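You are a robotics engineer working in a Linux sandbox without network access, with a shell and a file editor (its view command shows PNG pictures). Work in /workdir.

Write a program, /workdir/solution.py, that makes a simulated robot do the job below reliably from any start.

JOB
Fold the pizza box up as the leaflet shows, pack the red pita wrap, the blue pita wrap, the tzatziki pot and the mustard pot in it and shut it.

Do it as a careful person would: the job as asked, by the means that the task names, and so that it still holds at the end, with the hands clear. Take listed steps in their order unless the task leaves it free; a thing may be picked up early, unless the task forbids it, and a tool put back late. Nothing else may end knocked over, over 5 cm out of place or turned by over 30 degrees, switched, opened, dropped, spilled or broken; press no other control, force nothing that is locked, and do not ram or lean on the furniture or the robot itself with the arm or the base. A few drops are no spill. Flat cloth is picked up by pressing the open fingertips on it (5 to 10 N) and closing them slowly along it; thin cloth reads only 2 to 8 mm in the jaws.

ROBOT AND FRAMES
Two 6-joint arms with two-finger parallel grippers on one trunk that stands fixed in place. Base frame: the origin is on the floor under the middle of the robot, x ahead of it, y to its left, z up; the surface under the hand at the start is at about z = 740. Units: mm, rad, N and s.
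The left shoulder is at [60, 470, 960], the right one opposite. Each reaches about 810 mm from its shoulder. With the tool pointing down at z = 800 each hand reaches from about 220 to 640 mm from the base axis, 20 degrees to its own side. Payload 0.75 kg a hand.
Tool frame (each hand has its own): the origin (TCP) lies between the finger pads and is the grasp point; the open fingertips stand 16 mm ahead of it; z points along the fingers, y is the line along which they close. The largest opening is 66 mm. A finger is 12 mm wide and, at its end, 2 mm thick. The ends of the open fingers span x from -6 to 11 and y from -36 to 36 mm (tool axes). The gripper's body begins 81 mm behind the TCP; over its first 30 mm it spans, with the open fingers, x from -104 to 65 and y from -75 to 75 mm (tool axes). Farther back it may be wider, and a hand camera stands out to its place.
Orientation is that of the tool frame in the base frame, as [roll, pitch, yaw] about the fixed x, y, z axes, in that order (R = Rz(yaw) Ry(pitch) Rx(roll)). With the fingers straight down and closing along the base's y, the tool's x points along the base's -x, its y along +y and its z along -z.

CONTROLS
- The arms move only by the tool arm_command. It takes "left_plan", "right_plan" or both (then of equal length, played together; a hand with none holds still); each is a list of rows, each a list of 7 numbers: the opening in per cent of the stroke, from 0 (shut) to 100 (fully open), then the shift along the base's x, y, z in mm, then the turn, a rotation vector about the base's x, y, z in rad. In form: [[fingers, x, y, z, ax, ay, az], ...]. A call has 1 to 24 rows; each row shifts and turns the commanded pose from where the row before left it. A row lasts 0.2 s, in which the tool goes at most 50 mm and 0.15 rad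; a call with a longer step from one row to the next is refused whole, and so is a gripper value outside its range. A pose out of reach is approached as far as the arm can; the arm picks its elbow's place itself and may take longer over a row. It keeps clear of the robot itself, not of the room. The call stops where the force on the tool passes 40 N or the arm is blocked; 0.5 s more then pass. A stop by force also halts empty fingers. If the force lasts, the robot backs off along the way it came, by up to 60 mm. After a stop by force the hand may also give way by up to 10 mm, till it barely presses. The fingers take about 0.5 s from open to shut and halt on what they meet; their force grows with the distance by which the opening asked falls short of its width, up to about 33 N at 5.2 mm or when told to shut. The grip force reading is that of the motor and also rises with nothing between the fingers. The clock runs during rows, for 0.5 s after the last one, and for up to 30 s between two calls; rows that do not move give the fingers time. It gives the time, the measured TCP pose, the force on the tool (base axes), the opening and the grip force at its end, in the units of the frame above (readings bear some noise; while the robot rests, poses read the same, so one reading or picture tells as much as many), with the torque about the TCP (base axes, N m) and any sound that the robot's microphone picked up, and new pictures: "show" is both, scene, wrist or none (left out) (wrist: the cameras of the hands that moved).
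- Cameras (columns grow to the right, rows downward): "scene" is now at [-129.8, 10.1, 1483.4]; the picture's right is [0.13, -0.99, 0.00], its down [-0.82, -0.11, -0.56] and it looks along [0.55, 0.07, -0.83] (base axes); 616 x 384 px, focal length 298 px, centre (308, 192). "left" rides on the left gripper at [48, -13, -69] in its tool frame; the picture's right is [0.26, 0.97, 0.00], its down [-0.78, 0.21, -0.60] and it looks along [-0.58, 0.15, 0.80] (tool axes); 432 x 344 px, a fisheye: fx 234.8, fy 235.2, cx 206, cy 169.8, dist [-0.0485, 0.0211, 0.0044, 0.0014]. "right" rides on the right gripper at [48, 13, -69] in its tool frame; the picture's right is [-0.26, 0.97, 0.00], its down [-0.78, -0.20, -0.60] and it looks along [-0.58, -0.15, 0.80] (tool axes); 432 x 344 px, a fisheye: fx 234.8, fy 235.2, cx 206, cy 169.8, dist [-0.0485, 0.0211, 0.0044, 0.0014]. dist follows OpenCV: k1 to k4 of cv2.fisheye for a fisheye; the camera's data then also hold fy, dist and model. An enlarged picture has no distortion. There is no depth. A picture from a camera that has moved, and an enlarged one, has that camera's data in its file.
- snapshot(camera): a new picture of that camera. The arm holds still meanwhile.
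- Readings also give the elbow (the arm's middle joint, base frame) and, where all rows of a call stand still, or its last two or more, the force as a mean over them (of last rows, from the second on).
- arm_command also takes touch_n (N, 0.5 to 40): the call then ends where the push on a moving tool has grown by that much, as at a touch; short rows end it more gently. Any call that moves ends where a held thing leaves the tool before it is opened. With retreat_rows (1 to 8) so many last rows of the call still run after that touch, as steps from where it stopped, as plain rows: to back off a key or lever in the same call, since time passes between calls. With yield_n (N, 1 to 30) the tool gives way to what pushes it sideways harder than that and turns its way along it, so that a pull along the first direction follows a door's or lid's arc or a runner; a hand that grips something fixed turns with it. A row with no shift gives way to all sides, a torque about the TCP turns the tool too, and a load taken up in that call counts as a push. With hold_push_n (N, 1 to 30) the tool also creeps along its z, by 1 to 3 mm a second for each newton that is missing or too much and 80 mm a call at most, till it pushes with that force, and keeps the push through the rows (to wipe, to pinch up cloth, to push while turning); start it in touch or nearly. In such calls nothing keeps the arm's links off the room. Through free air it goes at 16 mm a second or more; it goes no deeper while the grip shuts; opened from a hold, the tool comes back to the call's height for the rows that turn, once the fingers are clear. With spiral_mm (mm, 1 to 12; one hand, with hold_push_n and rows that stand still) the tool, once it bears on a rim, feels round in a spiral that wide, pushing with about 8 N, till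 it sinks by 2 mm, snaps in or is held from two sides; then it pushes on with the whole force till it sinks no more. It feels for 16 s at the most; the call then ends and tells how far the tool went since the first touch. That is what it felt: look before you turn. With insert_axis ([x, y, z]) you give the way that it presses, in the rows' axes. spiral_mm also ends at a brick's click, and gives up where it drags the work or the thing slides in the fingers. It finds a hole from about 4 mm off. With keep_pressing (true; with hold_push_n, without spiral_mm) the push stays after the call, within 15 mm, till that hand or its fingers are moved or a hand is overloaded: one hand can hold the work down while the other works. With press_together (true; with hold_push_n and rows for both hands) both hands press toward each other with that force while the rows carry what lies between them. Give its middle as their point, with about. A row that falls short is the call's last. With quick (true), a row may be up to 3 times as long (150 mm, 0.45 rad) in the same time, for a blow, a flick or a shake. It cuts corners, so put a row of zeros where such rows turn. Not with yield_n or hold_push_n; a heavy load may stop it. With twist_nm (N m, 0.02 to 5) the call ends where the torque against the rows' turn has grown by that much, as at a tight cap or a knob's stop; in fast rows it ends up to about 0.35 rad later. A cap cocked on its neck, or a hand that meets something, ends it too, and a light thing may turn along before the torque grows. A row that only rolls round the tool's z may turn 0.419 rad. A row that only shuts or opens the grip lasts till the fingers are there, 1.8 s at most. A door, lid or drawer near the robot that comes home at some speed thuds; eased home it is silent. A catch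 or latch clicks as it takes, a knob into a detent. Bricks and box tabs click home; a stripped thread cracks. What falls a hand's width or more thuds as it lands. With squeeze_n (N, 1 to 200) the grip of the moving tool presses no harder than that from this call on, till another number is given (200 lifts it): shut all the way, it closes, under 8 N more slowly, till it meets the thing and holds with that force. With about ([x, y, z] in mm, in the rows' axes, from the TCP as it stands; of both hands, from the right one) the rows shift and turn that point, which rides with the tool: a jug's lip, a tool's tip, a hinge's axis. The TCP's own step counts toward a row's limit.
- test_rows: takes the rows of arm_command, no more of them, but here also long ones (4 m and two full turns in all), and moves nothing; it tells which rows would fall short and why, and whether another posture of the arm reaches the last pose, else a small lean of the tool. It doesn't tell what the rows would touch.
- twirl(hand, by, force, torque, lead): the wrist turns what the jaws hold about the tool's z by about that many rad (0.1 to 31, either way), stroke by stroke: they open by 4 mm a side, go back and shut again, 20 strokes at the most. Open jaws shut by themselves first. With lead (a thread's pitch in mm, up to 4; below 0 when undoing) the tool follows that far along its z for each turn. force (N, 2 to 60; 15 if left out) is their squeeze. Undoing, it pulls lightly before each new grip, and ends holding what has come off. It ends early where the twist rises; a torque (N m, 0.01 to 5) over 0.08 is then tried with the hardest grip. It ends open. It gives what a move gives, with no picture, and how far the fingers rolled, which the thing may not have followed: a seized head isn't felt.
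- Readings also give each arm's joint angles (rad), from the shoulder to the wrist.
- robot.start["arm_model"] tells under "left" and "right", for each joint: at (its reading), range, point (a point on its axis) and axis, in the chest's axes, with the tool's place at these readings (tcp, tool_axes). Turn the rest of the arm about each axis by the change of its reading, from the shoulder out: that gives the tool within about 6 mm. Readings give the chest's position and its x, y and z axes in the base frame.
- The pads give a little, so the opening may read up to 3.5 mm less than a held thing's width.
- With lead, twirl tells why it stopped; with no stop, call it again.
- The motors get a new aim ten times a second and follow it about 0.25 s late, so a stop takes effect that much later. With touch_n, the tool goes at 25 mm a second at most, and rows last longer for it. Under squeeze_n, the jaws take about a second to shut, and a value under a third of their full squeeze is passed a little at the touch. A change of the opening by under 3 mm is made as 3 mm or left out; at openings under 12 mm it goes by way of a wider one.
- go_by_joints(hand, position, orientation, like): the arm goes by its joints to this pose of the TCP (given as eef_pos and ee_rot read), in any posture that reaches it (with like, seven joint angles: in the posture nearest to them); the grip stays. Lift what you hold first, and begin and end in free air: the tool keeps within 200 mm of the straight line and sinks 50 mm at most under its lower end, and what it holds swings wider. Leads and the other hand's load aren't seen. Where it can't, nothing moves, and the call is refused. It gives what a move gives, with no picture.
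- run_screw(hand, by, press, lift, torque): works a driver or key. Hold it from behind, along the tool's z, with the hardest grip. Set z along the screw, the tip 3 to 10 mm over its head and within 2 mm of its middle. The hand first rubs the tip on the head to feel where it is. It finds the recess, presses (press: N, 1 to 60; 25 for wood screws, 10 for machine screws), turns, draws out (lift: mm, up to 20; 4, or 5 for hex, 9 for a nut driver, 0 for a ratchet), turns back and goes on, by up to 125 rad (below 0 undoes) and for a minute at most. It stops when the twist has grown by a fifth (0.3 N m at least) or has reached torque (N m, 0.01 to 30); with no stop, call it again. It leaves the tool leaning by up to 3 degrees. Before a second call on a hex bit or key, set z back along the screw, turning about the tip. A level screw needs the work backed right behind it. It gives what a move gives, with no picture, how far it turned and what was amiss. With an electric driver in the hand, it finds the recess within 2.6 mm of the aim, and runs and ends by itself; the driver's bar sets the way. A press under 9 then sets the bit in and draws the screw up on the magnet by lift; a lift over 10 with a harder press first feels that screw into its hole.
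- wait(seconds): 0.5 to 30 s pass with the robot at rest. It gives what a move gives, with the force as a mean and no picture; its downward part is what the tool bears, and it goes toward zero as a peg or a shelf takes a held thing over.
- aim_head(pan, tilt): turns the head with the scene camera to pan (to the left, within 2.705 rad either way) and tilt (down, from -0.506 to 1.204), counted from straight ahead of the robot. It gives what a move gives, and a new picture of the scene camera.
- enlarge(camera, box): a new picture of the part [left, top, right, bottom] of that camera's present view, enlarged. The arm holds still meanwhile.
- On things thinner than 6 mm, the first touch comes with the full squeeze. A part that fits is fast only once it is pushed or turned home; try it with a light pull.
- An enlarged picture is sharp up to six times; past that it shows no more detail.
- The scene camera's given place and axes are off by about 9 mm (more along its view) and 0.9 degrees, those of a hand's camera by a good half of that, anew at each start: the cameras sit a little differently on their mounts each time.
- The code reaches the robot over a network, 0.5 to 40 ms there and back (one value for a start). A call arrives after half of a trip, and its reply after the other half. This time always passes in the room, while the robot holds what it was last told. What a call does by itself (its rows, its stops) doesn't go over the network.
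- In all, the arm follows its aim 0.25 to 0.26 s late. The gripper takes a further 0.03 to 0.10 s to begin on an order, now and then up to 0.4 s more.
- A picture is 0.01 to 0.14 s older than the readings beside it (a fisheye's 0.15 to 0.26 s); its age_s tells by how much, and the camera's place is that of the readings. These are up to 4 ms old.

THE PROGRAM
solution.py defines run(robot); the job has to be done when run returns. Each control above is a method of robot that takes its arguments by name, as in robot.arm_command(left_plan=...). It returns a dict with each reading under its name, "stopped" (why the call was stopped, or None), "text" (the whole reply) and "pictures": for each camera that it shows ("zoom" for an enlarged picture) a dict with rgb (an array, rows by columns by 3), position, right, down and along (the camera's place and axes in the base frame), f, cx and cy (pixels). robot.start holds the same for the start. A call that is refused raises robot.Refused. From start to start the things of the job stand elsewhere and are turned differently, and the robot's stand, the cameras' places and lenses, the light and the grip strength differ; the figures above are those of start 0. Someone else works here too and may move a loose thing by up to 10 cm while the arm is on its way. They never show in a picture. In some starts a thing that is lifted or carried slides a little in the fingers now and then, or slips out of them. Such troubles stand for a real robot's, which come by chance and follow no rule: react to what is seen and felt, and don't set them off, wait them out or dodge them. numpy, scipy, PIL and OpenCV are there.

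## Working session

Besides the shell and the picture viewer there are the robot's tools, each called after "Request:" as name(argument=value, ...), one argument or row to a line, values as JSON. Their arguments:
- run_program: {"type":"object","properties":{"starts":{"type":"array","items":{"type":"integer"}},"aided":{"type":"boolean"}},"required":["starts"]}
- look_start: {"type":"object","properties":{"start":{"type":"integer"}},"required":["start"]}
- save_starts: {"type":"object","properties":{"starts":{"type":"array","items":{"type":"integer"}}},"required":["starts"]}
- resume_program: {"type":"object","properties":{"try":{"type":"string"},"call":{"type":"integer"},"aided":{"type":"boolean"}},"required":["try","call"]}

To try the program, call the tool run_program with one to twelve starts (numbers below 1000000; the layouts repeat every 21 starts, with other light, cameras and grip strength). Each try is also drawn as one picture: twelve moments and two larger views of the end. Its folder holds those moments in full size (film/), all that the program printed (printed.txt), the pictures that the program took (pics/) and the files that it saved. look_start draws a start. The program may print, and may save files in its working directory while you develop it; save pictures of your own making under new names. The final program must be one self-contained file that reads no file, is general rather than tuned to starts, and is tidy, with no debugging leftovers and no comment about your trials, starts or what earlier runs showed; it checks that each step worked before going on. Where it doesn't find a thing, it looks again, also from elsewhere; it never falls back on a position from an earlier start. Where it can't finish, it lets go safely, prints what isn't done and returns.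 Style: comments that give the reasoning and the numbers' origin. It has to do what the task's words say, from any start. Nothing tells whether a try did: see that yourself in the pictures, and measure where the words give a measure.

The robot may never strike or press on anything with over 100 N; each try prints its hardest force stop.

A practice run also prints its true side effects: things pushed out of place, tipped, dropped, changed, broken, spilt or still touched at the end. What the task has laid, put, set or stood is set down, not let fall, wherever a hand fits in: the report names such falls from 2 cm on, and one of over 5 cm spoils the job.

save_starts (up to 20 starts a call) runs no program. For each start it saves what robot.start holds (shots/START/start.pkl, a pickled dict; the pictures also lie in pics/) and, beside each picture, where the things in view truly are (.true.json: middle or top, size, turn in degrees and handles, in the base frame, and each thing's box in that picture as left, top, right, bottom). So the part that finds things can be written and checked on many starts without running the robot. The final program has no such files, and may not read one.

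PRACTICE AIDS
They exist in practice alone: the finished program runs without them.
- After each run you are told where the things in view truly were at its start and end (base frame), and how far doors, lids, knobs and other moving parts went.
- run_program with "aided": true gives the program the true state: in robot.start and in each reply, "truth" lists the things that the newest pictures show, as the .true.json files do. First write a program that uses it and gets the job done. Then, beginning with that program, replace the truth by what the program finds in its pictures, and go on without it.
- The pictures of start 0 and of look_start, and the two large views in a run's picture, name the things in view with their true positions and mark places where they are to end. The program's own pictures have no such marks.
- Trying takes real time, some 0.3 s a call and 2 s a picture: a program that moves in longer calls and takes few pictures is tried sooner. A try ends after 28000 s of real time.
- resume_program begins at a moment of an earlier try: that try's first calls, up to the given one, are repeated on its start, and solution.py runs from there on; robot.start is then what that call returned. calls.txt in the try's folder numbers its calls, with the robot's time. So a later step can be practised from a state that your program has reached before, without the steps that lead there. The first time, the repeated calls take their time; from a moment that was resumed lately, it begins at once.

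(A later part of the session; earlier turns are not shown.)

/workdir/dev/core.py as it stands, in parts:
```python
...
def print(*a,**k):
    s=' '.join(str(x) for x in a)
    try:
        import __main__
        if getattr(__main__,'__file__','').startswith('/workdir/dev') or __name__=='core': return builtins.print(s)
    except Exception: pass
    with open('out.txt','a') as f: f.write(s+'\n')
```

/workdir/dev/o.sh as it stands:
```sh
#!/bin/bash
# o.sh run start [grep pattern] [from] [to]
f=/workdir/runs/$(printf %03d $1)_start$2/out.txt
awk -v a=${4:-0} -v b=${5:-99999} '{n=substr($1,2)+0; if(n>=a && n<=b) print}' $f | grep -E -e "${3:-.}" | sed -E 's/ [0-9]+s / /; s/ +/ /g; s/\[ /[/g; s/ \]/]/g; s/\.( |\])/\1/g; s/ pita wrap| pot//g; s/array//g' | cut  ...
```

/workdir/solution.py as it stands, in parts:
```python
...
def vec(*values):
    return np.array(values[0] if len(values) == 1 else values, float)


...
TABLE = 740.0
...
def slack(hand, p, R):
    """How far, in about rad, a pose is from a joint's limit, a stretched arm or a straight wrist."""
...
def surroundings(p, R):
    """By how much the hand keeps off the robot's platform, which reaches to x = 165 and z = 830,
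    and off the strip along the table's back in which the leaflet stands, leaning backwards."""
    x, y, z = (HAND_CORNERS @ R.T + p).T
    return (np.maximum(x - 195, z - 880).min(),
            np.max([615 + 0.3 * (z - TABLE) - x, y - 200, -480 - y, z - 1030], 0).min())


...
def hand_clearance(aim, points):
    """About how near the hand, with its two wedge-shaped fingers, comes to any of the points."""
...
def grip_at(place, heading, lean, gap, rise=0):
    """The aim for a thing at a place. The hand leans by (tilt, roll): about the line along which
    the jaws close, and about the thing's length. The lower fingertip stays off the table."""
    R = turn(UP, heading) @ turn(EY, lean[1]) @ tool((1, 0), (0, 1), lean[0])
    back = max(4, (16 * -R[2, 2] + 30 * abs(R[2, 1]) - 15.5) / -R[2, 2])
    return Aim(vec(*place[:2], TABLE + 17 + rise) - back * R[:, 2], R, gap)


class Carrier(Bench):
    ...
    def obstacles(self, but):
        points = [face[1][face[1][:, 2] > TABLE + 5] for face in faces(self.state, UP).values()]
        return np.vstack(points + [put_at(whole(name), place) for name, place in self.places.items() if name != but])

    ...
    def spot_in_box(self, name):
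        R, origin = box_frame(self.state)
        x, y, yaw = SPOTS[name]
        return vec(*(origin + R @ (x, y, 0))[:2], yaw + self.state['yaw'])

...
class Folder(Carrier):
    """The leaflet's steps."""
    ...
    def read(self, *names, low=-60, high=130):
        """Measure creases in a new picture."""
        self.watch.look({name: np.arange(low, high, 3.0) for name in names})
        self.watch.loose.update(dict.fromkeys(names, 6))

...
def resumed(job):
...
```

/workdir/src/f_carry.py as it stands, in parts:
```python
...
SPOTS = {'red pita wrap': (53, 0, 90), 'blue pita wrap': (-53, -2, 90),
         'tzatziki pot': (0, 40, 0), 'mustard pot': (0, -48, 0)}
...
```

```bash
cd /workdir; cat src/c_arms.py; sed -n 95,210p src/a_geometry.py
```

```text
# ------------------------------------------------------------------------------ moving

class Setback(Exception):
    """A step went wrong in a way that another attempt may mend."""


# Where a hand is truly to be, its opening, and the force with which it is to push (a vector
# in the base frame). None keeps what was asked before.
Aim = namedtuple('Aim', 'p R gap push', defaults=(None,) * 4)
NO_PUSH, NOTHING = np.zeros(3), np.zeros((0, 3))

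# The joints as measured by loading them: stiffness in N m/rad, sag under the arm's own weight
# in rad per metre of lever, and the dead band of their friction.
STIFFNESS = vec(190, 230, 200, 75, 200, 20)
SAG = rad(vec(0, 3.1, 0.8, 1.9, 4.5, 0))
DEAD_BAND = rad(vec(0.15, 0.42, 0.35, 0.2, 0.28, 0.1))
SHOULDER_DEAD_BAND = rad(1.475)     # more of it per metre of lever


class Arms:
    """Takes the hands to true poses. The rows of arm_command are relative to a command that the
    soft joints never quite reach, so that command is kept track of here and is set ahead of
    the aim by the sag, the friction and the give under the force wanted."""

    def __init__(self, robot, state):
        self.robot, self.state, self.reply = robot, state, robot.start
        self.clicks = 0
        self.carried = None     # a thing, the hand that has it, and the aim at which it can be put down
        if RESUME: self.aim = {}; return  #D
        self.aim, self.command, self.play = {}, {}, {}
        for hand in SIDE:
            self.aim[hand] = Aim(gap=min(self.gap(hand), STROKE))
            self.start_over(hand)

    def call(self, control, **arguments):
        try:
            reply = getattr(self.robot, control)(**arguments)
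        except self.robot.Refused as refusal:
            raise Setback(f'{control} was refused: {refusal}')
        if 'left_eef_pos' in reply:
            self.reply = reply
        self.clicks += str(reply.get('heard')).count('click')
        record(self, control, arguments, reply)  #D
        return reply

    def wait(self, seconds):
        self.call('wait', seconds=seconds)

    def gap(self, hand):
        return self.reply[hand + '_finger_gap']

    def pose(self, hand):
        """True pose of the TCP."""
        return forward(hand, inverse(hand, *read_pose(self.reply, hand)) + values(self.state, OFFSET[hand]))

    def lag(self, hand):
        return self.aim[hand].p - self.pose(hand)[0]

    def start_over(self, hand):
        """A stop sets the commands of both hands to where they were, and they have sagged since."""
        self.aim[hand] = Aim(*self.pose(hand), self.aim[hand].gap, NO_PUSH)
        self.play[hand] = np.full(6, 0.4)
        self.command[hand] = self.command_for(hand, inverse(hand, *self.pose(hand)), NO_PUSH)

    def trim(self, hand):
        """Put what a hand in free air is off its aim down to the command; the next row mends it."""
        (p, R), aim, (command_p, command_R) = self.pose(hand), self.aim[hand], self.command[hand]
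        self.command[hand] = command_p + p - aim.p, R @ aim.R.T @ command_R

    def command_for(self, hand, q, push):
        J, R = forward(hand, q, jacobian=True), forward(hand, q)[1]
        # The weight is taken to act 110 mm behind the TCP.
        lever = -(J[2] - 110 * np.cross(J[3:].T, R[:, 2])[:, 2]) / 1000
        band = DEAD_BAND + SHOULDER_DEAD_BAND * lever[1] * np.eye(6)[1]
        give = J[:3].T @ push / 1000 / STIFFNESS
        return forward(hand, q + give - SAG * lever + band * self.play[hand] - values(self.state, OFFSET[hand]))

    def rows_to(self, hand, goal, count):
        """Rows that take a hand in a straight line from its aim to the goal."""
        start, rows = self.aim[hand], []
        swing, q = rotvec(goal.R @ start.R.T), inverse(hand, start.p, start.R)
        for k in np.arange(1, count + 1) / count:
            before, q = q, inverse(hand, start.p + k * (goal.p - start.p), rot(k * swing) @ start.R)
            if q is None or before is None or (q < JOINT_MIN).any() or (q > JOINT_MAX).any() or norm(q - before) > 1.5:
                raise Setback(f'the {hand} hand cannot reach {goal.p.round()}')
            push = start.push + k * (goal.push - start.push)
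            # A joint sticks on the side it last came from; under load it creeps off it.
            self.play[hand] = np.clip((q - before) / rad(0.04) if push.any()
                                      else self.play[hand] + (q - before) / rad(0.1), -1, 1)
            (p0, R0), (p1, R1) = self.command[hand], self.command_for(hand, q, push)
            self.command[hand] = p1, R1
            rows.append(np.r_[100 * goal.gap / STROKE, p1 - p0, rotvec(R1 @ R0.T)])
        self.aim[hand] = goal
        return rows

    def plan(self, paths, step, swing):
        """Rows for each hand along its path of aims, at most step mm and swing rad a row. Each
        comes with the aims that it is heading for."""
        plan = []
        for i in range(max(map(len, paths.values()))):
            goals, count = {}, 1
            for hand, path in paths.items():
                now = self.aim[hand]
                goal = Aim(*(old if new is None else new for old, new in zip(now, path[min(i, len(path) - 1)])))
                goals[hand] = goal._replace(gap=np.clip(goal.gap, 0, STROKE))
                needed = max(norm(goal.p - now.p) / step, norm(rotvec(goal.R @ now.R.T)) / swing,
                             norm(goal.push - now.push) / 6)
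                count = max(count, int(np.ceil(needed - 1e-6)))
            for rows in zip(*[self.rows_to(hand, goal, count) for hand, goal in goals.items()]):
                # The corrections may have lengthened a row beyond the limit of 50 mm and 0.15 rad.
                parts = 1 + int(max(max(norm(row[1:4]) / 49, norm(row[4:]) / 0.148) for row in rows))
                part = {hand: np.r_[row[0], row[1:] / parts].tolist() for hand, row in zip(goals, rows)}
                plan += [(part, dict(self.aim))] * parts
        return plan

    def move(self, paths, step=25, swing=0.1, **options):
        """Move one hand or both, each through its list of aims."""
        before = dict(self.aim), dict(self.command), dict(self.play)
        try:
            plan = self.plan(paths, step, swing)
        except Setback:
            self.aim, self.command, self.play = before
            raise
        for first in range(0, len(plan), 24):
            rows = {hand + '_plan': [row[hand] for row, _ in plan[first:first + 24]] for hand in paths}
            reply = self.call('arm_command', **rows, **options)
            trouble = reply['stopped'] or ('out of reach' in reply['text'] and 'a pose was out of reach')
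            if trouble:
                for hand in SIDE if reply['stopped'] else paths:
                    self.start_over(hand)
                slip = re.search(r'row (\d+).*left the tool', trouble)
                if self.carried or not slip:
                    raise Setback(trouble)
                # The robot takes card that gives way between the fingers for a thing that it has lost.
                rest = plan[first + int(slip[1]) - 1:]
                return self.move({hand: [aims[hand] for _, aims in rest] for hand in SIDE}, step, swing, **options)

    def go(self, hand, *aims, **options):
        self.move({hand: list(aims)}, **options)

    def lift(self, hand, by):
        self.go(hand, Aim(push=NO_PUSH), Aim(self.aim[hand].p + UP * by), step=12)

    def cross(self, goals, height, obstacles=NOTHING):
        """Rise to the height over the table and go straight to above the goals. The hand turns as
        its joints allow, not the shortest way. It keeps 50 mm above the obstacles' points within
        130 mm, which is room for a leaning hand with a wrap in it."""
        def raised(p):
            near = obstacles[norm(obstacles[:, :2] - p[:2], axis=1) < 130]
            return vec(*p[:2], max(p[2], TABLE + height, *near[:, 2] + 50))

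        paths = {}
        for hand, goal in goals.items():
            now = self.aim[hand]
            a, b = raised(now.p), raised(goal.p)
            # An arm that is stretched draws in as it rises.
            inward = unit((SHOULDER[hand] - a) * (1, 1, 0))
            a = next((a + inward * d for d in range(0, 101, 10) if slack(hand, a + inward * d, now.R) > -0.03), a)
            qa, qb = inverse(hand, a, now.R), inverse(hand, b, goal.R)
            if qa is None or qb is None:
                raise Setback(f'the {hand} hand cannot pass that high')
            count = 1 + int(max(np.abs(qb - qa).max() / 0.12, norm(b - a) / 35))
            paths[hand] = [Aim(a, push=NO_PUSH)]
            for k in np.arange(1, count + 1) / count:
                paths[hand].append(Aim(raised(a + k * (b - a)), forward(hand, qa + k * (qb - qa))[1], goal.gap))
        self.move(paths, step=42, swing=0.14)

    def descend(self, goals):
        """Come straight down to the goals, mending the error twice on the way."""
        self.move({hand: [Aim(goal.p + UP * dz, goal.R, goal.gap) for dz in (30, 26, 20, 15)]
                   for hand, goal in goals.items()}, step=42, swing=0.14)
        for hand in goals:
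            self.trim(hand)
        self.move({hand: [goal._replace(push=NO_PUSH)] for hand, goal in goals.items()}, step=4)
        note(self, 'landed', *[(h, self.lag(h)) for h in goals if norm(self.lag(h)) > 2.5], quiet=True)  #D
        for hand in goals:
            self.trim(hand)

    def park(self, *hands, height=130, obstacles=NOTHING):
        """Put hands where they hide nothing on the table from the scene camera."""
        self.cross({hand: Aim(vec(330, 470 * SIDE[hand], 950), tool((0, 1))) for hand in hands}, height, obstacles)
    about = vec(s * UP, waist[:, 1], waist[:, 1], s * forearm[:, 0], bent[:, 1], s * bent[:, 0])
    at = vec(SHOULDER[hand], SHOULDER[hand], elbow, wrist, wrist, wrist)
    return np.c_[np.cross(about, p - at), about].T


def inverse(hand, p, R):
    """Joint angles (elbow up) for a pose of the TCP, or None beyond the arm's length."""
    s = -SIDE[hand]
    w = p - R[:, 2] * HAND - SHOULDER[hand]
    yaw, r, d = np.arctan2(w[1], w[0]), np.hypot(w[0], w[1]), norm(w)
    upper = np.hypot(UPPER_ARM, ELBOW_OFFSET)
    if d > upper + FOREARM - 0.5:
        return None
    rise = np.arctan2(w[2], r) + np.arccos((upper ** 2 + d * d - FOREARM ** 2) / (2 * upper * d))
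    shoulder = np.pi / 2 - rise - np.arctan2(ELBOW_OFFSET, UPPER_ARM)
    pitch = np.arctan2(upper * np.sin(rise) - w[2], r - upper * np.cos(rise))
    M = (rot(UP * yaw) @ rot(EY * pitch)).T @ R @ LINK_TO_TOOL.T
    return vec(s * yaw, shoulder, pitch + np.pi / 2 - shoulder, s * np.arctan2(M[1, 0], -M[2, 0]),
               np.arccos(np.clip(M[0, 0], -1, 1)), s * np.arctan2(M[0, 1], M[0, 2]))


def slack(hand, p, R):
    """How far, in about rad, a pose is from a joint's limit, a stretched arm or a straight wrist."""
    q = inverse(hand, p, R)
    if q is None:
        return -9.0
    stretch = (590 - norm(p - R[:, 2] * HAND - SHOULDER[hand])) / 150
    return min(stretch, (q - JOINT_MIN).min(), (JOINT_MAX - q).min(), q[4] - 0.2)


def surroundings(p, R):
    """By how much the hand keeps off the robot's platform, which reaches to x = 165 and z = 830,
    and off the strip along the table's back in which the leaflet stands, leaning backwards."""
    x, y, z = (HAND_CORNERS @ R.T + p).T
    return (np.maximum(x - 195, z - 880).min(),
            np.max([615 + 0.3 * (z - TABLE) - x, y - 200, -480 - y, z - 1030], 0).min())


def read_pose(reply, hand):
    """Pose of the TCP as the motors' readings give it."""
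    return vec(reply[hand + '_eef_pos']), Rotation.from_euler('xyz', reply[hand + '_ee_rot']).as_matrix()


# ------------------------------------------------------------------------------ the blank

CARD = 3.2      # thickness
Panel = namedtuple('Panel', 'parent hinge out corners')


def blank_panels():
    """The blank's panels as measured flat: each with the panel it hangs on, a point of that
    crease, the direction from the crease to its free edge, and its corners."""
    def both(half):
        return half + [(-x, y) for x, y in half[::-1]]

    panels = {
        'floor': (None, (0, 0), (0, 1), both([(101.5, 106.5), (101.5, -106.5)])),
        'front wall': ('floor', (0, 106.5), (0, 1), both([(103, 155.7), (103, 106.5)])),
        'wall top': ('front wall', (0, 155.7), (0, 1), both([(99.6, 162.4), (99.8, 155.7)])),
        'inner wall': ('wall top', (0, 162.4), (0, 1),
                       both([(40, 211), (41, 214), (73, 214), (74, 211), (96.5, 211), (99.6, 162.4)])),
        'back wall': ('floor', (0, -106.5), (0, -1), both([(103, -106.5), (103, -155.6)])),
        'lid': ('back wall', (0, -155.6), (0, -1), both([(98.3, -155.6), (98.3, -359.5)])),
        'lid flap': ('lid', (0, -358.6), (0, -1), both([(91.8, -358.6), (80.5, -400.5)]))}
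    for side, s in (('far', 1), ('near', -1)):
        def mirror(corners):
            return [(s * x, y) for x, y in corners][::s]

        wall = side + ' side'
        panels[wall] = ('floor', (s * 101.5, 0), (s, 0),
                        mirror([(151.2, 104), (151.2, -104), (101.5, -104), (101.5, 104)]))
        panels[side + ' front ear'] = (wall, (s * 127, 103.3), (0, 1), mirror(
            [(105, 164.5), (140.5, 164.5), (149.7, 144), (149.7, 103.3), (104.7, 103.3)]))
        panels[side + ' back ear'] = (wall, (s * 127, -103.3), (0, -1), mirror(
            [(149.7, -103.3), (149.7, -141), (140.5, -161), (104.5, -161), (104.7, -103.3)]))
        panels[side + ' wing'] = ('lid', (s * 97, -270), (s, 0), mirror(
            [(97, -162.5), (108, -167), (119, -178), (130, -193), (138.2, -208), (138.2, -337.5), (97, -352.5)]))
    return {name: Panel(parent, vec(*hinge, CARD / 2), vec(*out, 0), vec(corners))
            for name, (parent, hinge, out, corners) in panels.items()}


PANELS = blank_panels()
CREASES = [name for name in PANELS if name != 'floor']


def placed(name, angles):
    """Rotation and shift that take a panel from the flat blank to its place in the box frame.
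    The angle "tray" tips all but the back wall and the lid backwards about that wall's crease."""
    panel = PANELS[name]
    if panel.parent is None:
        R, hinge = turn(EX, angles.get('tray', 0)), PANELS['back wall'].hinge
        return R, hinge - R @ hinge
    R0, t0 = placed(panel.parent, angles)
    angle = angles.get(name, 0) + (angles.get('tray', 0) if name == 'back wall' else 0)
    R = turn(vec(panel.out[1], -panel.out[0], 0), angle)
    return R0 @ R, R0 @ (panel.hinge - R @ panel.hinge) + t0


def box_frame(state):
    """Axes and origin of the box frame in the base frame."""
    return turn(UP, state['yaw']), vec(state['x'], state['y'], TABLE)


def rim(corners, step=4):
    """Points along a clockwise polygon, its direction at each, and which are clear of a corner."""
    points, along, plain = [], [], []
    for a, b in zip(corners, np.roll(corners, -1, 0)):
        n = int(norm(b - a) / step) + 1
        points += [a + (b - a) * k / n for k in range(n)]
        along += [unit(b - a)] * n
        plain += [k > 0 for k in range(n)]
    flat = np.zeros(len(points))
    return np.c_[points, flat], np.c_[along, flat], np.array(plain)


RIMS = {name: rim(panel.corners) for name, panel in PANELS.items()}
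```

```bash
cd /workdir; cat src/z_debug.py | head -74; cat dev/mk.sh; ls dev
```

```text
import pickle as _pickle
np.set_printoptions(precision=1, suppress=True, linewidth=200)
_LOG, _TRUTH = [], {}
def _short(n): return ''.join(w[0] for w in n.split()[:-1]).upper() + n.split()[-1]
def _out(*a):
    with open('out.txt', 'a') as f: f.write(' '.join(f'{x:.1f}' if isinstance(x, float) else str(x) for x in a) + '\n')
def record(arms, control, arguments, reply):
    slim = {k: v for k, v in reply.items() if k != 'text'}
    _LOG.append(dict(name=control, kw=arguments, r=slim, t=arms.reply['time_s'], aim={h: tuple(a) for h, a in arms.aim.items()}, state=dict(arms.state)))
    for x in reply.get('truth') or []:
        n = x['name'].replace('pizza box ', '').replace('left', 'far').replace('right', 'near').replace('lid wing', 'wing')
        _TRUTH[n] = dict(x, i=len(_LOG))
    if reply.get('heard'): note(arms, 'HEARD', reply['heard'])
    if reply.get('stopped'): note(arms, 'STOP', reply['stopped'][:150])
def note(arms, *a, quiet=False):
    if not (quiet and len(a) == 1): _out(f"#{len(_LOG)} {arms.reply['time_s']:.0f}s", *a)
def report(watch, share, creases):
    s = watch.state; b = _TRUTH.get('pizza box'); fresh = {n: x for n, x in _TRUTH.items() if x['i'] == len(_LOG)}
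    e = vec(s['x'] - b['centre'][0], s['y'] - b['centre'][1], s['yaw'] - b['yaw'] % 360 + 180) if 'pizza box' in fresh and b['tilt'] < 5 else ''
    t = lambda n: f"/{fresh[n]['now']:.0f}" if n in fresh else ''
    note(watch.arms, ' look' + '!' * bool(creases), vec(s['x'], s['y'], s['yaw']), f'q={share:.2f}', e,
         *[f"{_short(n)}={s.get(n, 0):.0f}{t(n)}" for n in CREASES + ['tray'] if n in creases or (n in fresh and abs(fresh[n]['now'] - s.get(n, 0) - s.get('tray', 0) * (n == 'back wall')) > 9)])
def dump(): _pickle.dump(_LOG, open('log.pkl', 'wb'))
def truth_of(name, place):
    t = _TRUTH.get(name)
    if not t or place is None: return ''
    return f"err {place[:2] - t['centre'][:2]} {(place[2] - t['yaw']) % 180 - 90 if 'wrap' in name else 0:.0f} z={t['centre'][2]} tilt={t['tilt']}"
def angles(arms, tag=''):
    note(arms, ' ', tag, *[f"{_short(n)}={x['now']:.0f}" for n, x in _TRUTH.items() if x['i'] == len(_LOG) and abs(x.get('now', 0)) > 4])
def peek(job, name):
    if not job.arms.robot.start.get('truth'): return ''
    job.watch.box_picture(job.state)
    return ' '.join(f"{_short(n)}={x['now']:.0f}" for n, x in _TRUTH.items() if x['i'] == len(_LOG) and 'now' in x and (n == name or (not name and abs(x['now']) > 4)))
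def wrist_check(job, hand):
    s, (q,) = fit([job.watch.from_hand(hand)], job.state, {'x': 4, 'y': 4, 'yaw': 0.5}, (25, 16, 10, 6, 4))
    return f"wrist={values(s, ('x', 'y', 'yaw')) - values(job.state, ('x', 'y', 'yaw'))} q={q:.1f}"
RESUME, UNTIL, FROM, _MARKS, _AT = None, None, None, {}, {}
def mark(job, what):
    robot, job.arms.robot = job.arms.robot, None
    reply, job.arms.reply = job.arms.reply, {k: v for k, v in job.arms.reply.items() if k != 'pictures'}
    scene = job.watch.scene; job.watch.scene = None
    if scene: _MARKS['scene'] = scene.data
    if what in [s[0] for s in steps(job)]: _AT['step'] = what
    _MARKS[len(_LOG)] = _pickle.dumps(_plain((_AT['step'], what, {k: v for k, v in vars(job).items() if k not in ('arms', 'watch')}, vars(job.arms), {k: v for k, v in vars(job.watch).items() if k != 'arms'})))
    job.arms.robot, job.arms.reply, job.watch.scene = robot, reply, scene
    if what not in [s[0] for s in steps(job)]: note(job.arms, 'MARK', what)
    _pickle.dump(_MARKS, open('marks.pkl', 'wb'))
def _plain(x):
    if isinstance(x, Aim): return ('AIM', *x)
    if isinstance(x, dict): return {k: _plain(v) for k, v in x.items()}
    if isinstance(x, tuple): return tuple(_plain(v) for v in x)
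    return x
def _typed(x):
    if isinstance(x, tuple) and len(x) == 5 and isinstance(x[0], str) and x[0] == 'AIM': return Aim(*x[1:])
    if isinstance(x, dict): return {k: _typed(v) for k, v in x.items()}
    if isinstance(x, tuple): return tuple(_typed(v) for v in x)
    return x
def resumed(job):
    if RESUME:
        folder, n = RESUME; M = _pickle.load(open(f'/workdir/runs/{folder}/marks.pkl', 'rb')); robot = job.arms.robot
        _AT['step'], _AT['what'], a, b, c = _typed(_pickle.loads(M[n]))
        vars(job).update(a); vars(job.arms).update(b); vars(job.watch).update(c)
        job.arms.robot = robot; job.arms.state = job.watch.state = job.state; job.watch.scene = Picture('scene', M['scene'])
        _LOG.extend([None] * n)
        if 'tipped' in job.state: job.state['tray'] = job.state.pop('tipped'); job.watch.loose.pop('tipped', 0)
        if FROM: _AT['step'] = _AT['what'] = FROM
    return job
def rest(todo):
    names = [s[0] for s in todo]
    todo = todo[names.index(_AT['step']) if RESUME else 0:names.index(UNTIL) + 1 if UNTIL else None]
    if RESUME and _AT['what'] != _AT['step']: todo[0] = (todo[0][0], getattr(todo[0][1].__self__, _AT['what']))
    return todo
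#!/bin/bash
# development build: the source parts, the debug hooks and optional lines of python
cd /workdir/src; cat [a-h]_*.py z_debug.py > ../solution.py; for l in "$@"; do echo "$l" >> ../solution.py; done; python3 -m py_compile ../solution.py
an1.py
box.py
cal.pkl
cal1.py
calls.py
carve.py
coll.py
core.py
e1.py
e10.py
e2.py
e3.py
e4.py
e5.py
e6.py
e7.py
e8.py
e9.py
ed.py
err.py
evw.py
evw2.py
f1.py
final.sh
fing.py
fit0.py
fr.py
fr2.py
fr3.py
id1.py
id2.py
id3.py
j.py
last.sh
lay.pkl
lay.py
lf.py
lib.py
mk.sh
mock.py
mock2.py
mockall.sh
mont.py
montage.py
o.sh
old_pry.py
ov.py
qm.py
rect.py
refit.py
region.py
res.sh
see.py
seq.py
stiff.py
stops.py
t1.py
tp.py
tr.py
vox.npz
```

```bash
cd /workdir; grep -h "wrist mustard\|wrist tzatz\|wrist blue\|wrist red" runs/08[0-5]*/out.txt | sed -E 's/ +/ /g' | awk '{print $4,$5,$6,$7,$8,$9,$10,$11}' | sed -E 's/pita wrap|pot//' | cut -c1-60 | grep right | sort | head -70
```

```text
blue  right (-10, 0) 224.7 [-0.7
blue  right (-10, 0) 225.5 [-0.9
blue  right (-10, 0) 225.6 [-1.1
blue  right (-10, 0) 225.7 [-1.6
blue  right (-10, 0) 225.7 [-2.
blue  right (-20, 0) 150.6 [31.8
blue  right (-25, -5) 127.2 [-2.8
blue  right (-25, -5) 128.8 [-5.3
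blue  right (0, -20) -10.2 [-3.5
blue  right (0, 0) 231.2 [-1.1
blue  right (0, 0) 231.5 [-0.3
blue  right (0, 0) 235.1 [-2.1
blue  right (0, 0) 235.9 [-2.2
blue  right (0, 0) 236.0 [2.
blue  right (0, 0) 236.0 [2.8
blue  right (20, 0) 139.6 [-6.7
blue  right (20, 0) 140.4 [-5.8
blue  right (20, 0) 146.0 [-3.2
blue  right (20, 0) 148.0 [-5.6
blue  right (20, 0) 149.4 [-2.7
blue  right (20, 0) 149.4 [-8.
blue  right (20, 0) 149.5 [24.8
blue  right (20, 0) 154.8 [-1.8
blue  right (20, 0) 154.8 [-4.7
blue  right (20, 0) 155.6 [-0.6
blue  right (20, 0) 158.4 [-8.2
blue  right (20, 0) 158.7 [0.5
mustard  right (-20, 0) 148.2 [ 1.7
mustard  right (-25, 0) 149.6 [-0.2 -3.7
mustard  right (-25, 0) 156.2 [ 0.8
mustard  right (-25, 0) 160.0 [ -0.4
mustard  right (-25, 0) 171.8 [ 0.6
mustard  right (-25, 0) 174.9 [ 1.2
mustard  right (-25, 0) 181.6 [ 1.
mustard  right (-25, 0) 186.6 [ 1.6
mustard  right (-30, 0) 129.8 [ 0.5
mustard  right (-30, 0) 140.2 [-1.1 2.2
mustard  right (-30, 0) 153.8 [ 1.2
mustard  right (0, 0) 229.8 [ 1.1
mustard  right (0, 0) 229.8 [ 2.
mustard  right (0, 0) 229.9 [ 0.8
mustard  right (0, 0) 229.9 [0.4 0.5
mustard  right (0, 0) 230.1 [ 1.1
mustard  right (0, 0) 230.1 [0.5 0.4
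mustard  right (0, 0) 230.5 [-0.3 1.5
mustard  right (0, 0) 230.5 [-1. 1.5
mustard  right (0, 0) 230.6 [ 0.3
mustard  right (0, 0) 230.6 [ 0.5
mustard  right (0, 0) 231.1 [ 0.9
mustard  right (0, 0) 231.1 [ 1.6
mustard  right (0, 0) 231.7 [-0.5 1.1
mustard  right (0, 0) 231.8 [ 1.
mustard  right (0, 0) 231.8 [-33.4 41.8
mustard  right (0, 0) 234.1 [ 1.3
mustard  right (0, 0) 234.7 [ 0.1
mustard  right (0, 0) 234.8 [ 0.9
mustard  right (0, 0) 235.0 [ 1.2
mustard  right (0, 0) 235.0 [ 1.3
mustard  right (0, 0) 236.0 [ 0.7
mustard  right (0, 0) 236.0 [ 0.8
mustard  right (15, 0) 185.9 [ 1.4
```

```bash
cd /workdir; bash dev/mk.sh; cat > dev/off.py <<'EOF'
"""offline job from a mark"""
import sys, types, pickle
sys.path.insert(0, '/workdir')
import solution as S
from solution import *
def job_at(folder, n):
    S.RESUME = (folder, n)
    class R: start = {'time_s': 0}; Refused = Exception
    j = S.Folder(R()); S.resumed(j); return j
EOF
cat > /tmp/t1.py <<'EOF'
exec(open('/workdir/dev/off.py').read())
import time
j = job_at('085_start94', 742)
print({k: round(float(v),1) for k, v in j.state.items() if k in ('x','y','yaw','back wall','lid','lid flap','near wing','far wing')}, j.places)
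name='mustard pot'
ob = j.obstacles(name); spot = j.spot_in_box(name); print(spot)
for tilt in range(-45, 46, 5):
    row=[]
    for place, gap in ((j.places[name], 66), (spot, 58)):
        o=[]
        for h in np.arange(0,360,15):
            aim = grip_at(place, place[2]+h, (tilt,0), gap)
            free = min(slack('right', vec(*aim.p[:2], z), aim.R) for z in (aim.p[2], TABLE+105))
            if free>0.0: o.append((round(hand_clearance(aim, ob),1), round(free,2), int(h), round(surroundings(aim.p, aim.R)[0])))
        row.append(sorted(o)[::-1][:3])
    print(tilt, *row, sep='\n   ')
EOF
cd /tmp && python3 t1.py | sed 's/np.float64//g; s/(\([-0-9.]*\))/\1/g'
```

```text
{'x': 413.3, 'y': 91.0, 'yaw': -0.5, 'lid flap': 69.2, 'far wing': 96.4, 'near wing': 104.0, 'back wall': 22.3, 'lid': 2.8} {'red pita wrap': array([469.7,  91.7,  90.5]), 'blue pita wrap': array([368.8,  84.9, 273.8]), 'tzatziki pot': array([416.6, 131. ,   9.1]), 'mustard pot': array([ 308.4, -438.3,    1.4])}
[412.9  43.   -0.5]
-45
   [(50.0, 0.23, 195, 50), (50.0, 0.22, 210, 64), (50.0, 0.2, 180, 39)]
   [(0, 0.29, 180, 142), (0, 0.25, 105, 28), (0, 0.23, 120, 38)]
-40
   [(50.0, 0.27, 195, 48), (50.0, 0.26, 180, 39), (50.0, 0.25, 210, 61)]
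   [(0, 0.28, 180, 142), (0, 0.25, 120, 50), (0, 0.25, 105, 41)]
-35
   [(50.0, 0.33, 195, 46), (50.0, 0.33, 180, 39), (50.0, 0.29, 210, 58)]
   [(0, 0.31, 120, 62), (0, 0.27, 180, 142), (0, 0.24, 105, 55)]
-30
   [(50.0, 0.42, 180, 39), (50.0, 0.4, 0, 37), (50.0, 0.39, 195, 44)]
   [(0.3, 0.1, 90, 73), (0, 0.3, 165, 125), (0, 0.29, 135, 92)]
-25
   [(50.0, 0.48, 0, 37), (50.0, 0.47, 195, 42), (50.0, 0.41, 345, 41)]
   [(2.9, 0.05, 90, 90), (0, 0.29, 150, 117), (0, 0.28, 135, 104)]
-20
   [(50.0, 0.48, 345, 40), (50.0, 0.46, 210, 47), (50.0, 0.42, 195, 40)]
   [(0, 0.21, 150, 121), (0, 0.21, 135, 117), (0, 0.19, 165, 129)]
-15
   [(50.0, 0.44, 330, 42), (50.0, 0.42, 210, 44), (50.0, 0.41, 225, 34)]
   [(0, 0.1, 150, 125), (0, 0.09, 135, 125), (0, 0.08, 165, 131)]
-10
   [(50.0, 0.38, 225, 27), (50.0, 0.37, 330, 39), (50.0, 0.36, 315, 29)]
   []
-5
   [(50.0, 0.31, 240, 10), (50.0, 0.3, 315, 23), (50.0, 0.29, 225, 21)]
   []
0
   [(50.0, 0.21, 345, 34), (50.0, 0.21, 330, 33), (50.0, 0.21, 315, 18)]
   []
5
   [(50.0, 0.33, 90, 55), (50.0, 0.32, 120, 51), (50.0, 0.32, 105, 51)]
   []
10
   [(50.0, 0.44, 105, 59), (50.0, 0.44, 90, 63), (50.0, 0.43, 120, 58)]
   []
15
   [(50.0, 0.55, 105, 67), (50.0, 0.55, 90, 72), (50.0, 0.53, 120, 65)]
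   [(3.9, 0.01, 285, 72), (0, 0.09, 315, 97), (0, 0.08, 345, 131)]
20
   [(50.0, 0.65, 105, 75), (50.0, 0.65, 90, 80), (50.0, 0.64, 75, 76)]
   [(0, 0.19, 345, 129), (0, 0.17, 315, 91), (0, 0.16, 300, 73)]
25
   [(50.0, 0.76, 90, 89), (50.0, 0.75, 105, 84), (50.0, 0.74, 75, 85)]
   [(0, 0.27, 345, 127), (0, 0.25, 300, 66), (0, 0.22, 0, 142)]
30
   [(50.0, 0.74, 45, 68), (50.0, 0.73, 60, 86), (50.0, 0.72, 120, 82)]
   [(0, 0.3, 345, 125), (0, 0.28, 300, 61), (0, 0.26, 315, 82)]
35
   [(50.0, 0.73, 30, 58), (50.0, 0.7, 45, 73), (50.0, 0.68, 60, 91)]
   [(0, 0.31, 300, 56), (0, 0.27, 0, 142), (0, 0.24, 285, 46)]
40
   [(50.0, 0.72, 15, 48), (50.0, 0.68, 30, 61), (50.0, 0.65, 45, 78)]
   [(0, 0.28, 0, 142), (0, 0.25, 300, 50), (0, 0.25, 285, 41)]
45
   [(50.0, 0.7, 0, 39), (50.0, 0.67, 15, 50), (50.0, 0.63, 30, 64)]
   [(0, 0.29, 0, 142), (0, 0.25, 285, 28), (0, 0.23, 300, 38)]
```

```bash
cd /workdir; cat > /tmp/t2.py <<'EOF'
exec(open('/workdir/dev/off.py').read())
from multiprocessing import Pool
j = job_at('085_start94', 742)
def feas(name, hand, spot, rolls=(0,)):
    wrap = 'wrap' in name; ob = j.obstacles(name); best=-1
    for tilt in range(-45,46,5):
      for roll in rolls:
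        for h in spot[2] + (vec(90,270) if wrap else np.arange(0,360,15)):
            aim = grip_at(spot, h, (tilt,roll), 48 if wrap else 58)
            free = min(slack(hand, vec(*aim.p[:2], z), aim.R) for z in (aim.p[2], TABLE+105))
            if free>0.05 and surroundings(aim.p, aim.R)[0]>0: best=max(best, hand_clearance(aim, ob))
    return best
def one(a):
    name, hand, dx, dy, off, blue = a
    j.state.update(x=413+dx, y=80+dy, yaw=0.0)
    names=list(SPOTS); j.places={n: j.spot_in_box(n) for n in names[:names.index(name)]}
    if 'blue pita wrap' in j.places: j.places['blue pita wrap'][0]+=blue
    return feas(name, hand, j.spot_in_box(name)+vec(*off,0), range(-20,21,5) if 'wrap' in name else (0,))
with Pool(8) as P:
  for name, hand, off, blue in [('mustard pot','right',(0,0),0),('mustard pot','right',(0,0),9),('mustard pot','right',(0,-7),9),('mustard pot','right',(5,-7),9),('mustard pot','right',(5,0),9),('blue pita wrap','right',(0,0),0),('blue pita wrap','right',(0,-10),0),('tzatziki pot','left',(0,0),9),('red pita wrap','left',(0,0),0)]:
    print(name, hand, off, blue)
    D=(-21,-14,-7,0,7,14,21)
    r=P.map(one, [(name,hand,dx,dy,off,blue) for dx in (-15,0,15) for dy in D])
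    print(np.array(r).reshape(3,-1))
EOF
cd /tmp && nproc && time python3 t2.py
```

```text
2
mustard pot right (0, 0) 0
[[18.3 18.3 15.4 11.3 11.3  7.2  4.9]
 [18.3 15.4 11.3 11.3  7.2  4.9  2.5]
 [15.4 11.3 11.3  7.2  4.9  2.5  2.5]]
mustard pot right (0, 0) 9
[[13.9 13.9 10.2  5.7  5.7  3.2  0.6]
 [13.9 10.2  5.7  5.7  3.2  0.6  0. ]
 [10.2  5.7  5.7  3.2  0.6  0.   0. ]]
mustard pot right (0, -7) 9
[[14.7 13.9 13.9 10.2  5.7  5.7  3.2]
 [13.9 13.9 10.2  5.7  5.7  3.2  0.6]
 [10.2 10.2  5.7  5.7  3.2  0.6  0. ]]
mustard pot right (5, -7) 9
[[16.4 16.4 12.5 12.5  9.9  9.9  7.1]
 [16.4 12.5 12.5  9.9  7.1  7.1  4.2]
 [12.5  9.9  9.9  7.1  7.1  4.2  1.2]]
mustard pot right (5, 0) 9
[[16.4 12.5 12.5  9.9  9.9  7.1  4.2]
 [12.5 12.5  9.9  7.1  7.1  4.2  1.2]
 [ 9.9  9.9  7.1  7.1  4.2  1.2  0. ]]
blue pita wrap right (0, 0) 0
[[14.8 14.8 14.8 12.5 12.5  8.8  8.8]
 [14.8 12.5 12.5 12.5  8.8  6.9  6.1]
 [12.5 12.5  8.8  8.8  6.9  6.1  3. ]]
blue pita wrap right (0, -10) 0
[[16.7 15.6 15.6 15.6 11.8 10.8  9.1]
 [15.6 15.6 15.6 11.8  9.1  7.2  5. ]
 [15.6 11.8 10.8  9.1  7.2  3.3  3.3]]
tzatziki pot left (0, 0) 9
[[9.3 9.3 9.3 9.3 9.3 9.3 9.3]
 [9.3 9.3 9.3 9.3 9.3 9.3 9.3]
 [9.3 9.3 9.3 9.3 9.3 9.3 9.3]]
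red pita wrap left (0, 0) 0
[[21.3 21.3 21.3 21.3 21.3 21.3 21.3]
 [21.3 21.3 21.3 21.3 21.3 21.3 21.3]
 [21.3 21.3 21.3 21.3 21.3 21.3 21.3]]
real	0m13.752s
user	0m24.044s
sys	0m0.174s
```

```bash
cd /workdir; for s in 84 98 85 87; do echo "== $s"; bash dev/o.sh 85 $s . | grep -B5 -A4 -E "SETBACK" | cut -c1-190; done
```

```text
== 84
#231 pry far side wrist=[0.2 1.1 0.1] q=1.0 zo=-0.3 zi=2.6 out=5.8 -1.1/0.0 -1.1/0.0 -1.1/0.0 | seat d=8 g=49.3 0.5/0.4 0.4/0.2 0.4/0.2 0.6/0.5 [22: g=34.6 d=7 34.6] Fside=-0 | seat d=10 g=5
#234 look! [384.4 142.2 1.7] q=0.98 [7.4 -3.8 -0.3] Fside=1/0
#236 look [384.5 142.3 1.7] q=0.97 [7.5 -3.7 -0.3]
#238 landed ('left', ([2.9, -0.2, 2.2]))
#253 STOP stopped in row 3 (left hand): the force on the tool passed its limit at 40 N (the readings are from after the stop); the commanded pose is now the mea
#253 SETBACK lift the far side stopped in row 3 (left hand): the force on the tool passed its limit at 40 N (the readings are from after the stop); the commanded pose is now the measured one
#255 == lift the far side
#256 look [372 140.4 3.1] q=0.97 [7 -3.6 -0.9]
#258 look [371.8 140.4 3.1] q=0.98 [6.8 -3.6 -0.9]
#260 find red [261.5 481.5 71.8] 0.72 err [10.5 2.5] -0 z=757.0 tilt=0
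--
#735 wrist red left (5, -10) 133.2 [0.3 -2.5 -0.1] 0.73 err [9.9 -2.1] -1 z=757.0 tilt=0
#740 grip 40.0 [0.8 0.2 1]
#742 grip 40.0 [2 -3.6 2.4]
#743 look [418.7 86.5 -2.4] q=0.04 [10.7 158.5 10.6]
#745 look [416.4 -77.6 -13.6] q=0.73 [8.4 -4.6 -0.6]
#745 SETBACK pack the red the left hand cannot reach [467 -90 841]
#751 == pack the red
#752 look [416.4 -77.9 -13.4] q=0.78 [8.4 -4.9 -0.4]
#754 look [416.3 -78.3 -13.7] q=0.77 [8.3 -5.3 -0.7]
#758 wall grip 8.6
== 98
#206 look [412.1 142 -1.7] q=0.99 [8.1 1 0.3]
#231 pry far side wrist=[-0.9 3.1 0] q=1.0 zo=-0.4 zi=2.4 out=5.2 -0.5/0.3 -0.5/0.3 -0.5/0.3 | seat d=5 g=44.0 0.4/0.2 0.5/0.2 0.5/0.4 0.4/0.2 [22: g=34.5 d=6 34.5] Fside=0 | seat d=7 g=58.0
#234 look! [393.4 138.7 0.2] q=0.99 [7.4 0.7 0.2] Fside=0
#236 look [393.4 138.6 0.2] q=0.99 [7.4 0.6 0.2]
#253 STOP stopped in row 6 (left hand): the force on the tool passed its limit at 40 N (the readings are from after the stop); the commanded pose is now the mea
#253 SETBACK lift the far side stopped in row 6 (left hand): the force on the tool passed its limit at 40 N (the readings are from after the stop); the commanded pose is now the measured one
#255 == lift the far side
#256 look [377.5 135.6 1.9] q=0.98 [7.5 0.6 -0.1]
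#258 look [377.6 135.6 1.9] q=0.98 [7.6 0.6 -0.1]
#260 find red [417.9 539.8 180.2] 0.65 err [12.9 5.8] 0 z=757.0 tilt=0
--
#507 front raised 1.8 [2.2 -5.3 6.5] Fwall=90
#512 look! [403.3 145.4 -0.3] q=0.99 [7.3 1.4 -0.3] Fwall=49/51
#512 == roll the front wall over
#518 creased [1.1 -1.8 -1.3] [-4 4.4 19.8] NFear=111 Iwall=30 Wtop=44 Fwall=93 Nside=82 NBear=86 Fside=80 FBear=87 FFear=105
#519 STOP stopped in row 7 (left hand): the force on the tool passed its limit at 41 N (the readings are from after the stop); the commanded pose is now the mea
#519 SETBACK roll the front wall over stopped in row 7 (left hand): the force on the tool passed its limit at 41 N (the readings are from after the stop); the commanded pose is now the measu
#523 == roll the front wall over
#525 look! [405.8 142.8 -1] q=0.97 [7.8 0.8 0] Fwall=47/52 Wtop=37/23 Iwall=5/16
#526 look! [405.3 142.8 -0.9] q=0.98 [7.3 0.8 0.1] Wtop=35/23 Iwall=4/16
#529 look [405.2 142.8 -0.8] q=0.98 [7.2 0.8 0.2] Wtop=35/23 Iwall=4/16
== 85
#99 aside red [668.8 251 100.4] [570 430 0]
#102 wrist red left (30, 10) 108.2 [3.7 -0.2 -0.9] 0.69 err [0.5 5.8] 0 z=757.0 tilt=0
#107 grip 39.5 [3.4 -0.8 6]
#110 grip 39.5 [-1.5 3.3 4.3]
#112 STOP stopped in row 4 (left hand): the held thing left the tool; the commanded pose is now the measured one
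#112 SETBACK make room stopped in row 4 (left hand): the held thing left the tool; the commanded pose is now the measured one
#113 STOP stopped in row 1 (left hand): the held thing left the tool; the commanded pose is now the measured one
#116 == make room
#118 look [469.8 101.7 -30.7] q=1.00 [1.8 3.7 0.3]
#120 find red [588.3 436.3 178.1] 0.62 err [9.3 7.3] 1 z=757.0 tilt=0
== 87
#402 shut 8.3 [2.3 103.3 10.8] Iwall=110 Wtop=70 Fwall=90 NFear=90 FFear=90 Nside=90 Fside=90 NBear=88 FBear=87
#405 opened 16.2 [-0.8 103.3 18] Iwall=103 Wtop=71 Fwall=89 NFear=90 FFear=90 Nside=90 Fside=90 NBear=88 FBear=87
#407 pinched 9.9 10.4 [-1.2 102.8 18.9] Iwall=108 Wtop=70 Fwall=90 NFear=90 FFear=90 Nside=90 Fside=90 NBear=88 FBear=87
#409 rubbed 9.9 [1.2 103.2 5.9] [2.6 -5.1 15] Iwall=109 Wtop=70 Fwall=90 NFear=90 FFear=90 Nside=90 Fside=90 NBear=88 FBear=87
#416 look! [400.9 145.3 0.8] q=0.98 [3.9 -0.7 -0.2] Fwall=49/52 FFear=75/88 NFear=75/88
#416 SETBACK roll the front wall over the tabs do not catch
#417 == roll the front wall over
#419 look! [401.1 145.5 0.8] q=0.98 [4.1 -0.5 -0.2] Fwall=48/52 FFear=75/88 Nside=100/90 NFear=75/88
#420 look! [401 145.5 0.8] q=0.98 [4 -0.5 -0.2] Wtop=63/53 Iwall=54/64 FFear=75/88 Nside=106/90 NFear=75/88
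#423 look [400.3 145.4 0.9] q=0.99 [3.3 -0.6 -0.1] FFear=75/88 Nside=108/90 NFear=75/88
--
#634 look [411.2 90.2 0.3] q=0.86 [4.2 1.2 -0.7]
#636 find red [658.9 366.5 160.4] 0.59 err [12.9 0.5] -1 z=757.0 tilt=0
#639 wrist red left (-10, -5) 155.0 [-11.4 1.8 0.4] 0.68 err [1.5 2.3] -0 z=757.0 tilt=0
#644 grip 42.4 [3 2.3 3.6]
#645 STOP stopped in row 4 (left hand): the held thing left the tool; the commanded pose is now the measured one
#645 SETBACK pack the red stopped in row 4 (left hand): the held thing left the tool; the commanded pose is now the measured one
#647 == pack the red
#648 look [411.2 90.2 0.2] q=0.84 [4.2 1.2 -0.8]
#650 find red [656.5 368.7 158.8] 0.60 err [11.5 0.7] -0 z=757.0 tilt=0
#653 wrist red left (-10, -5) 157.3 [-11 2.3 1.1] 0.67 err [0.5 3] 1 z=757.0 tilt=0
```

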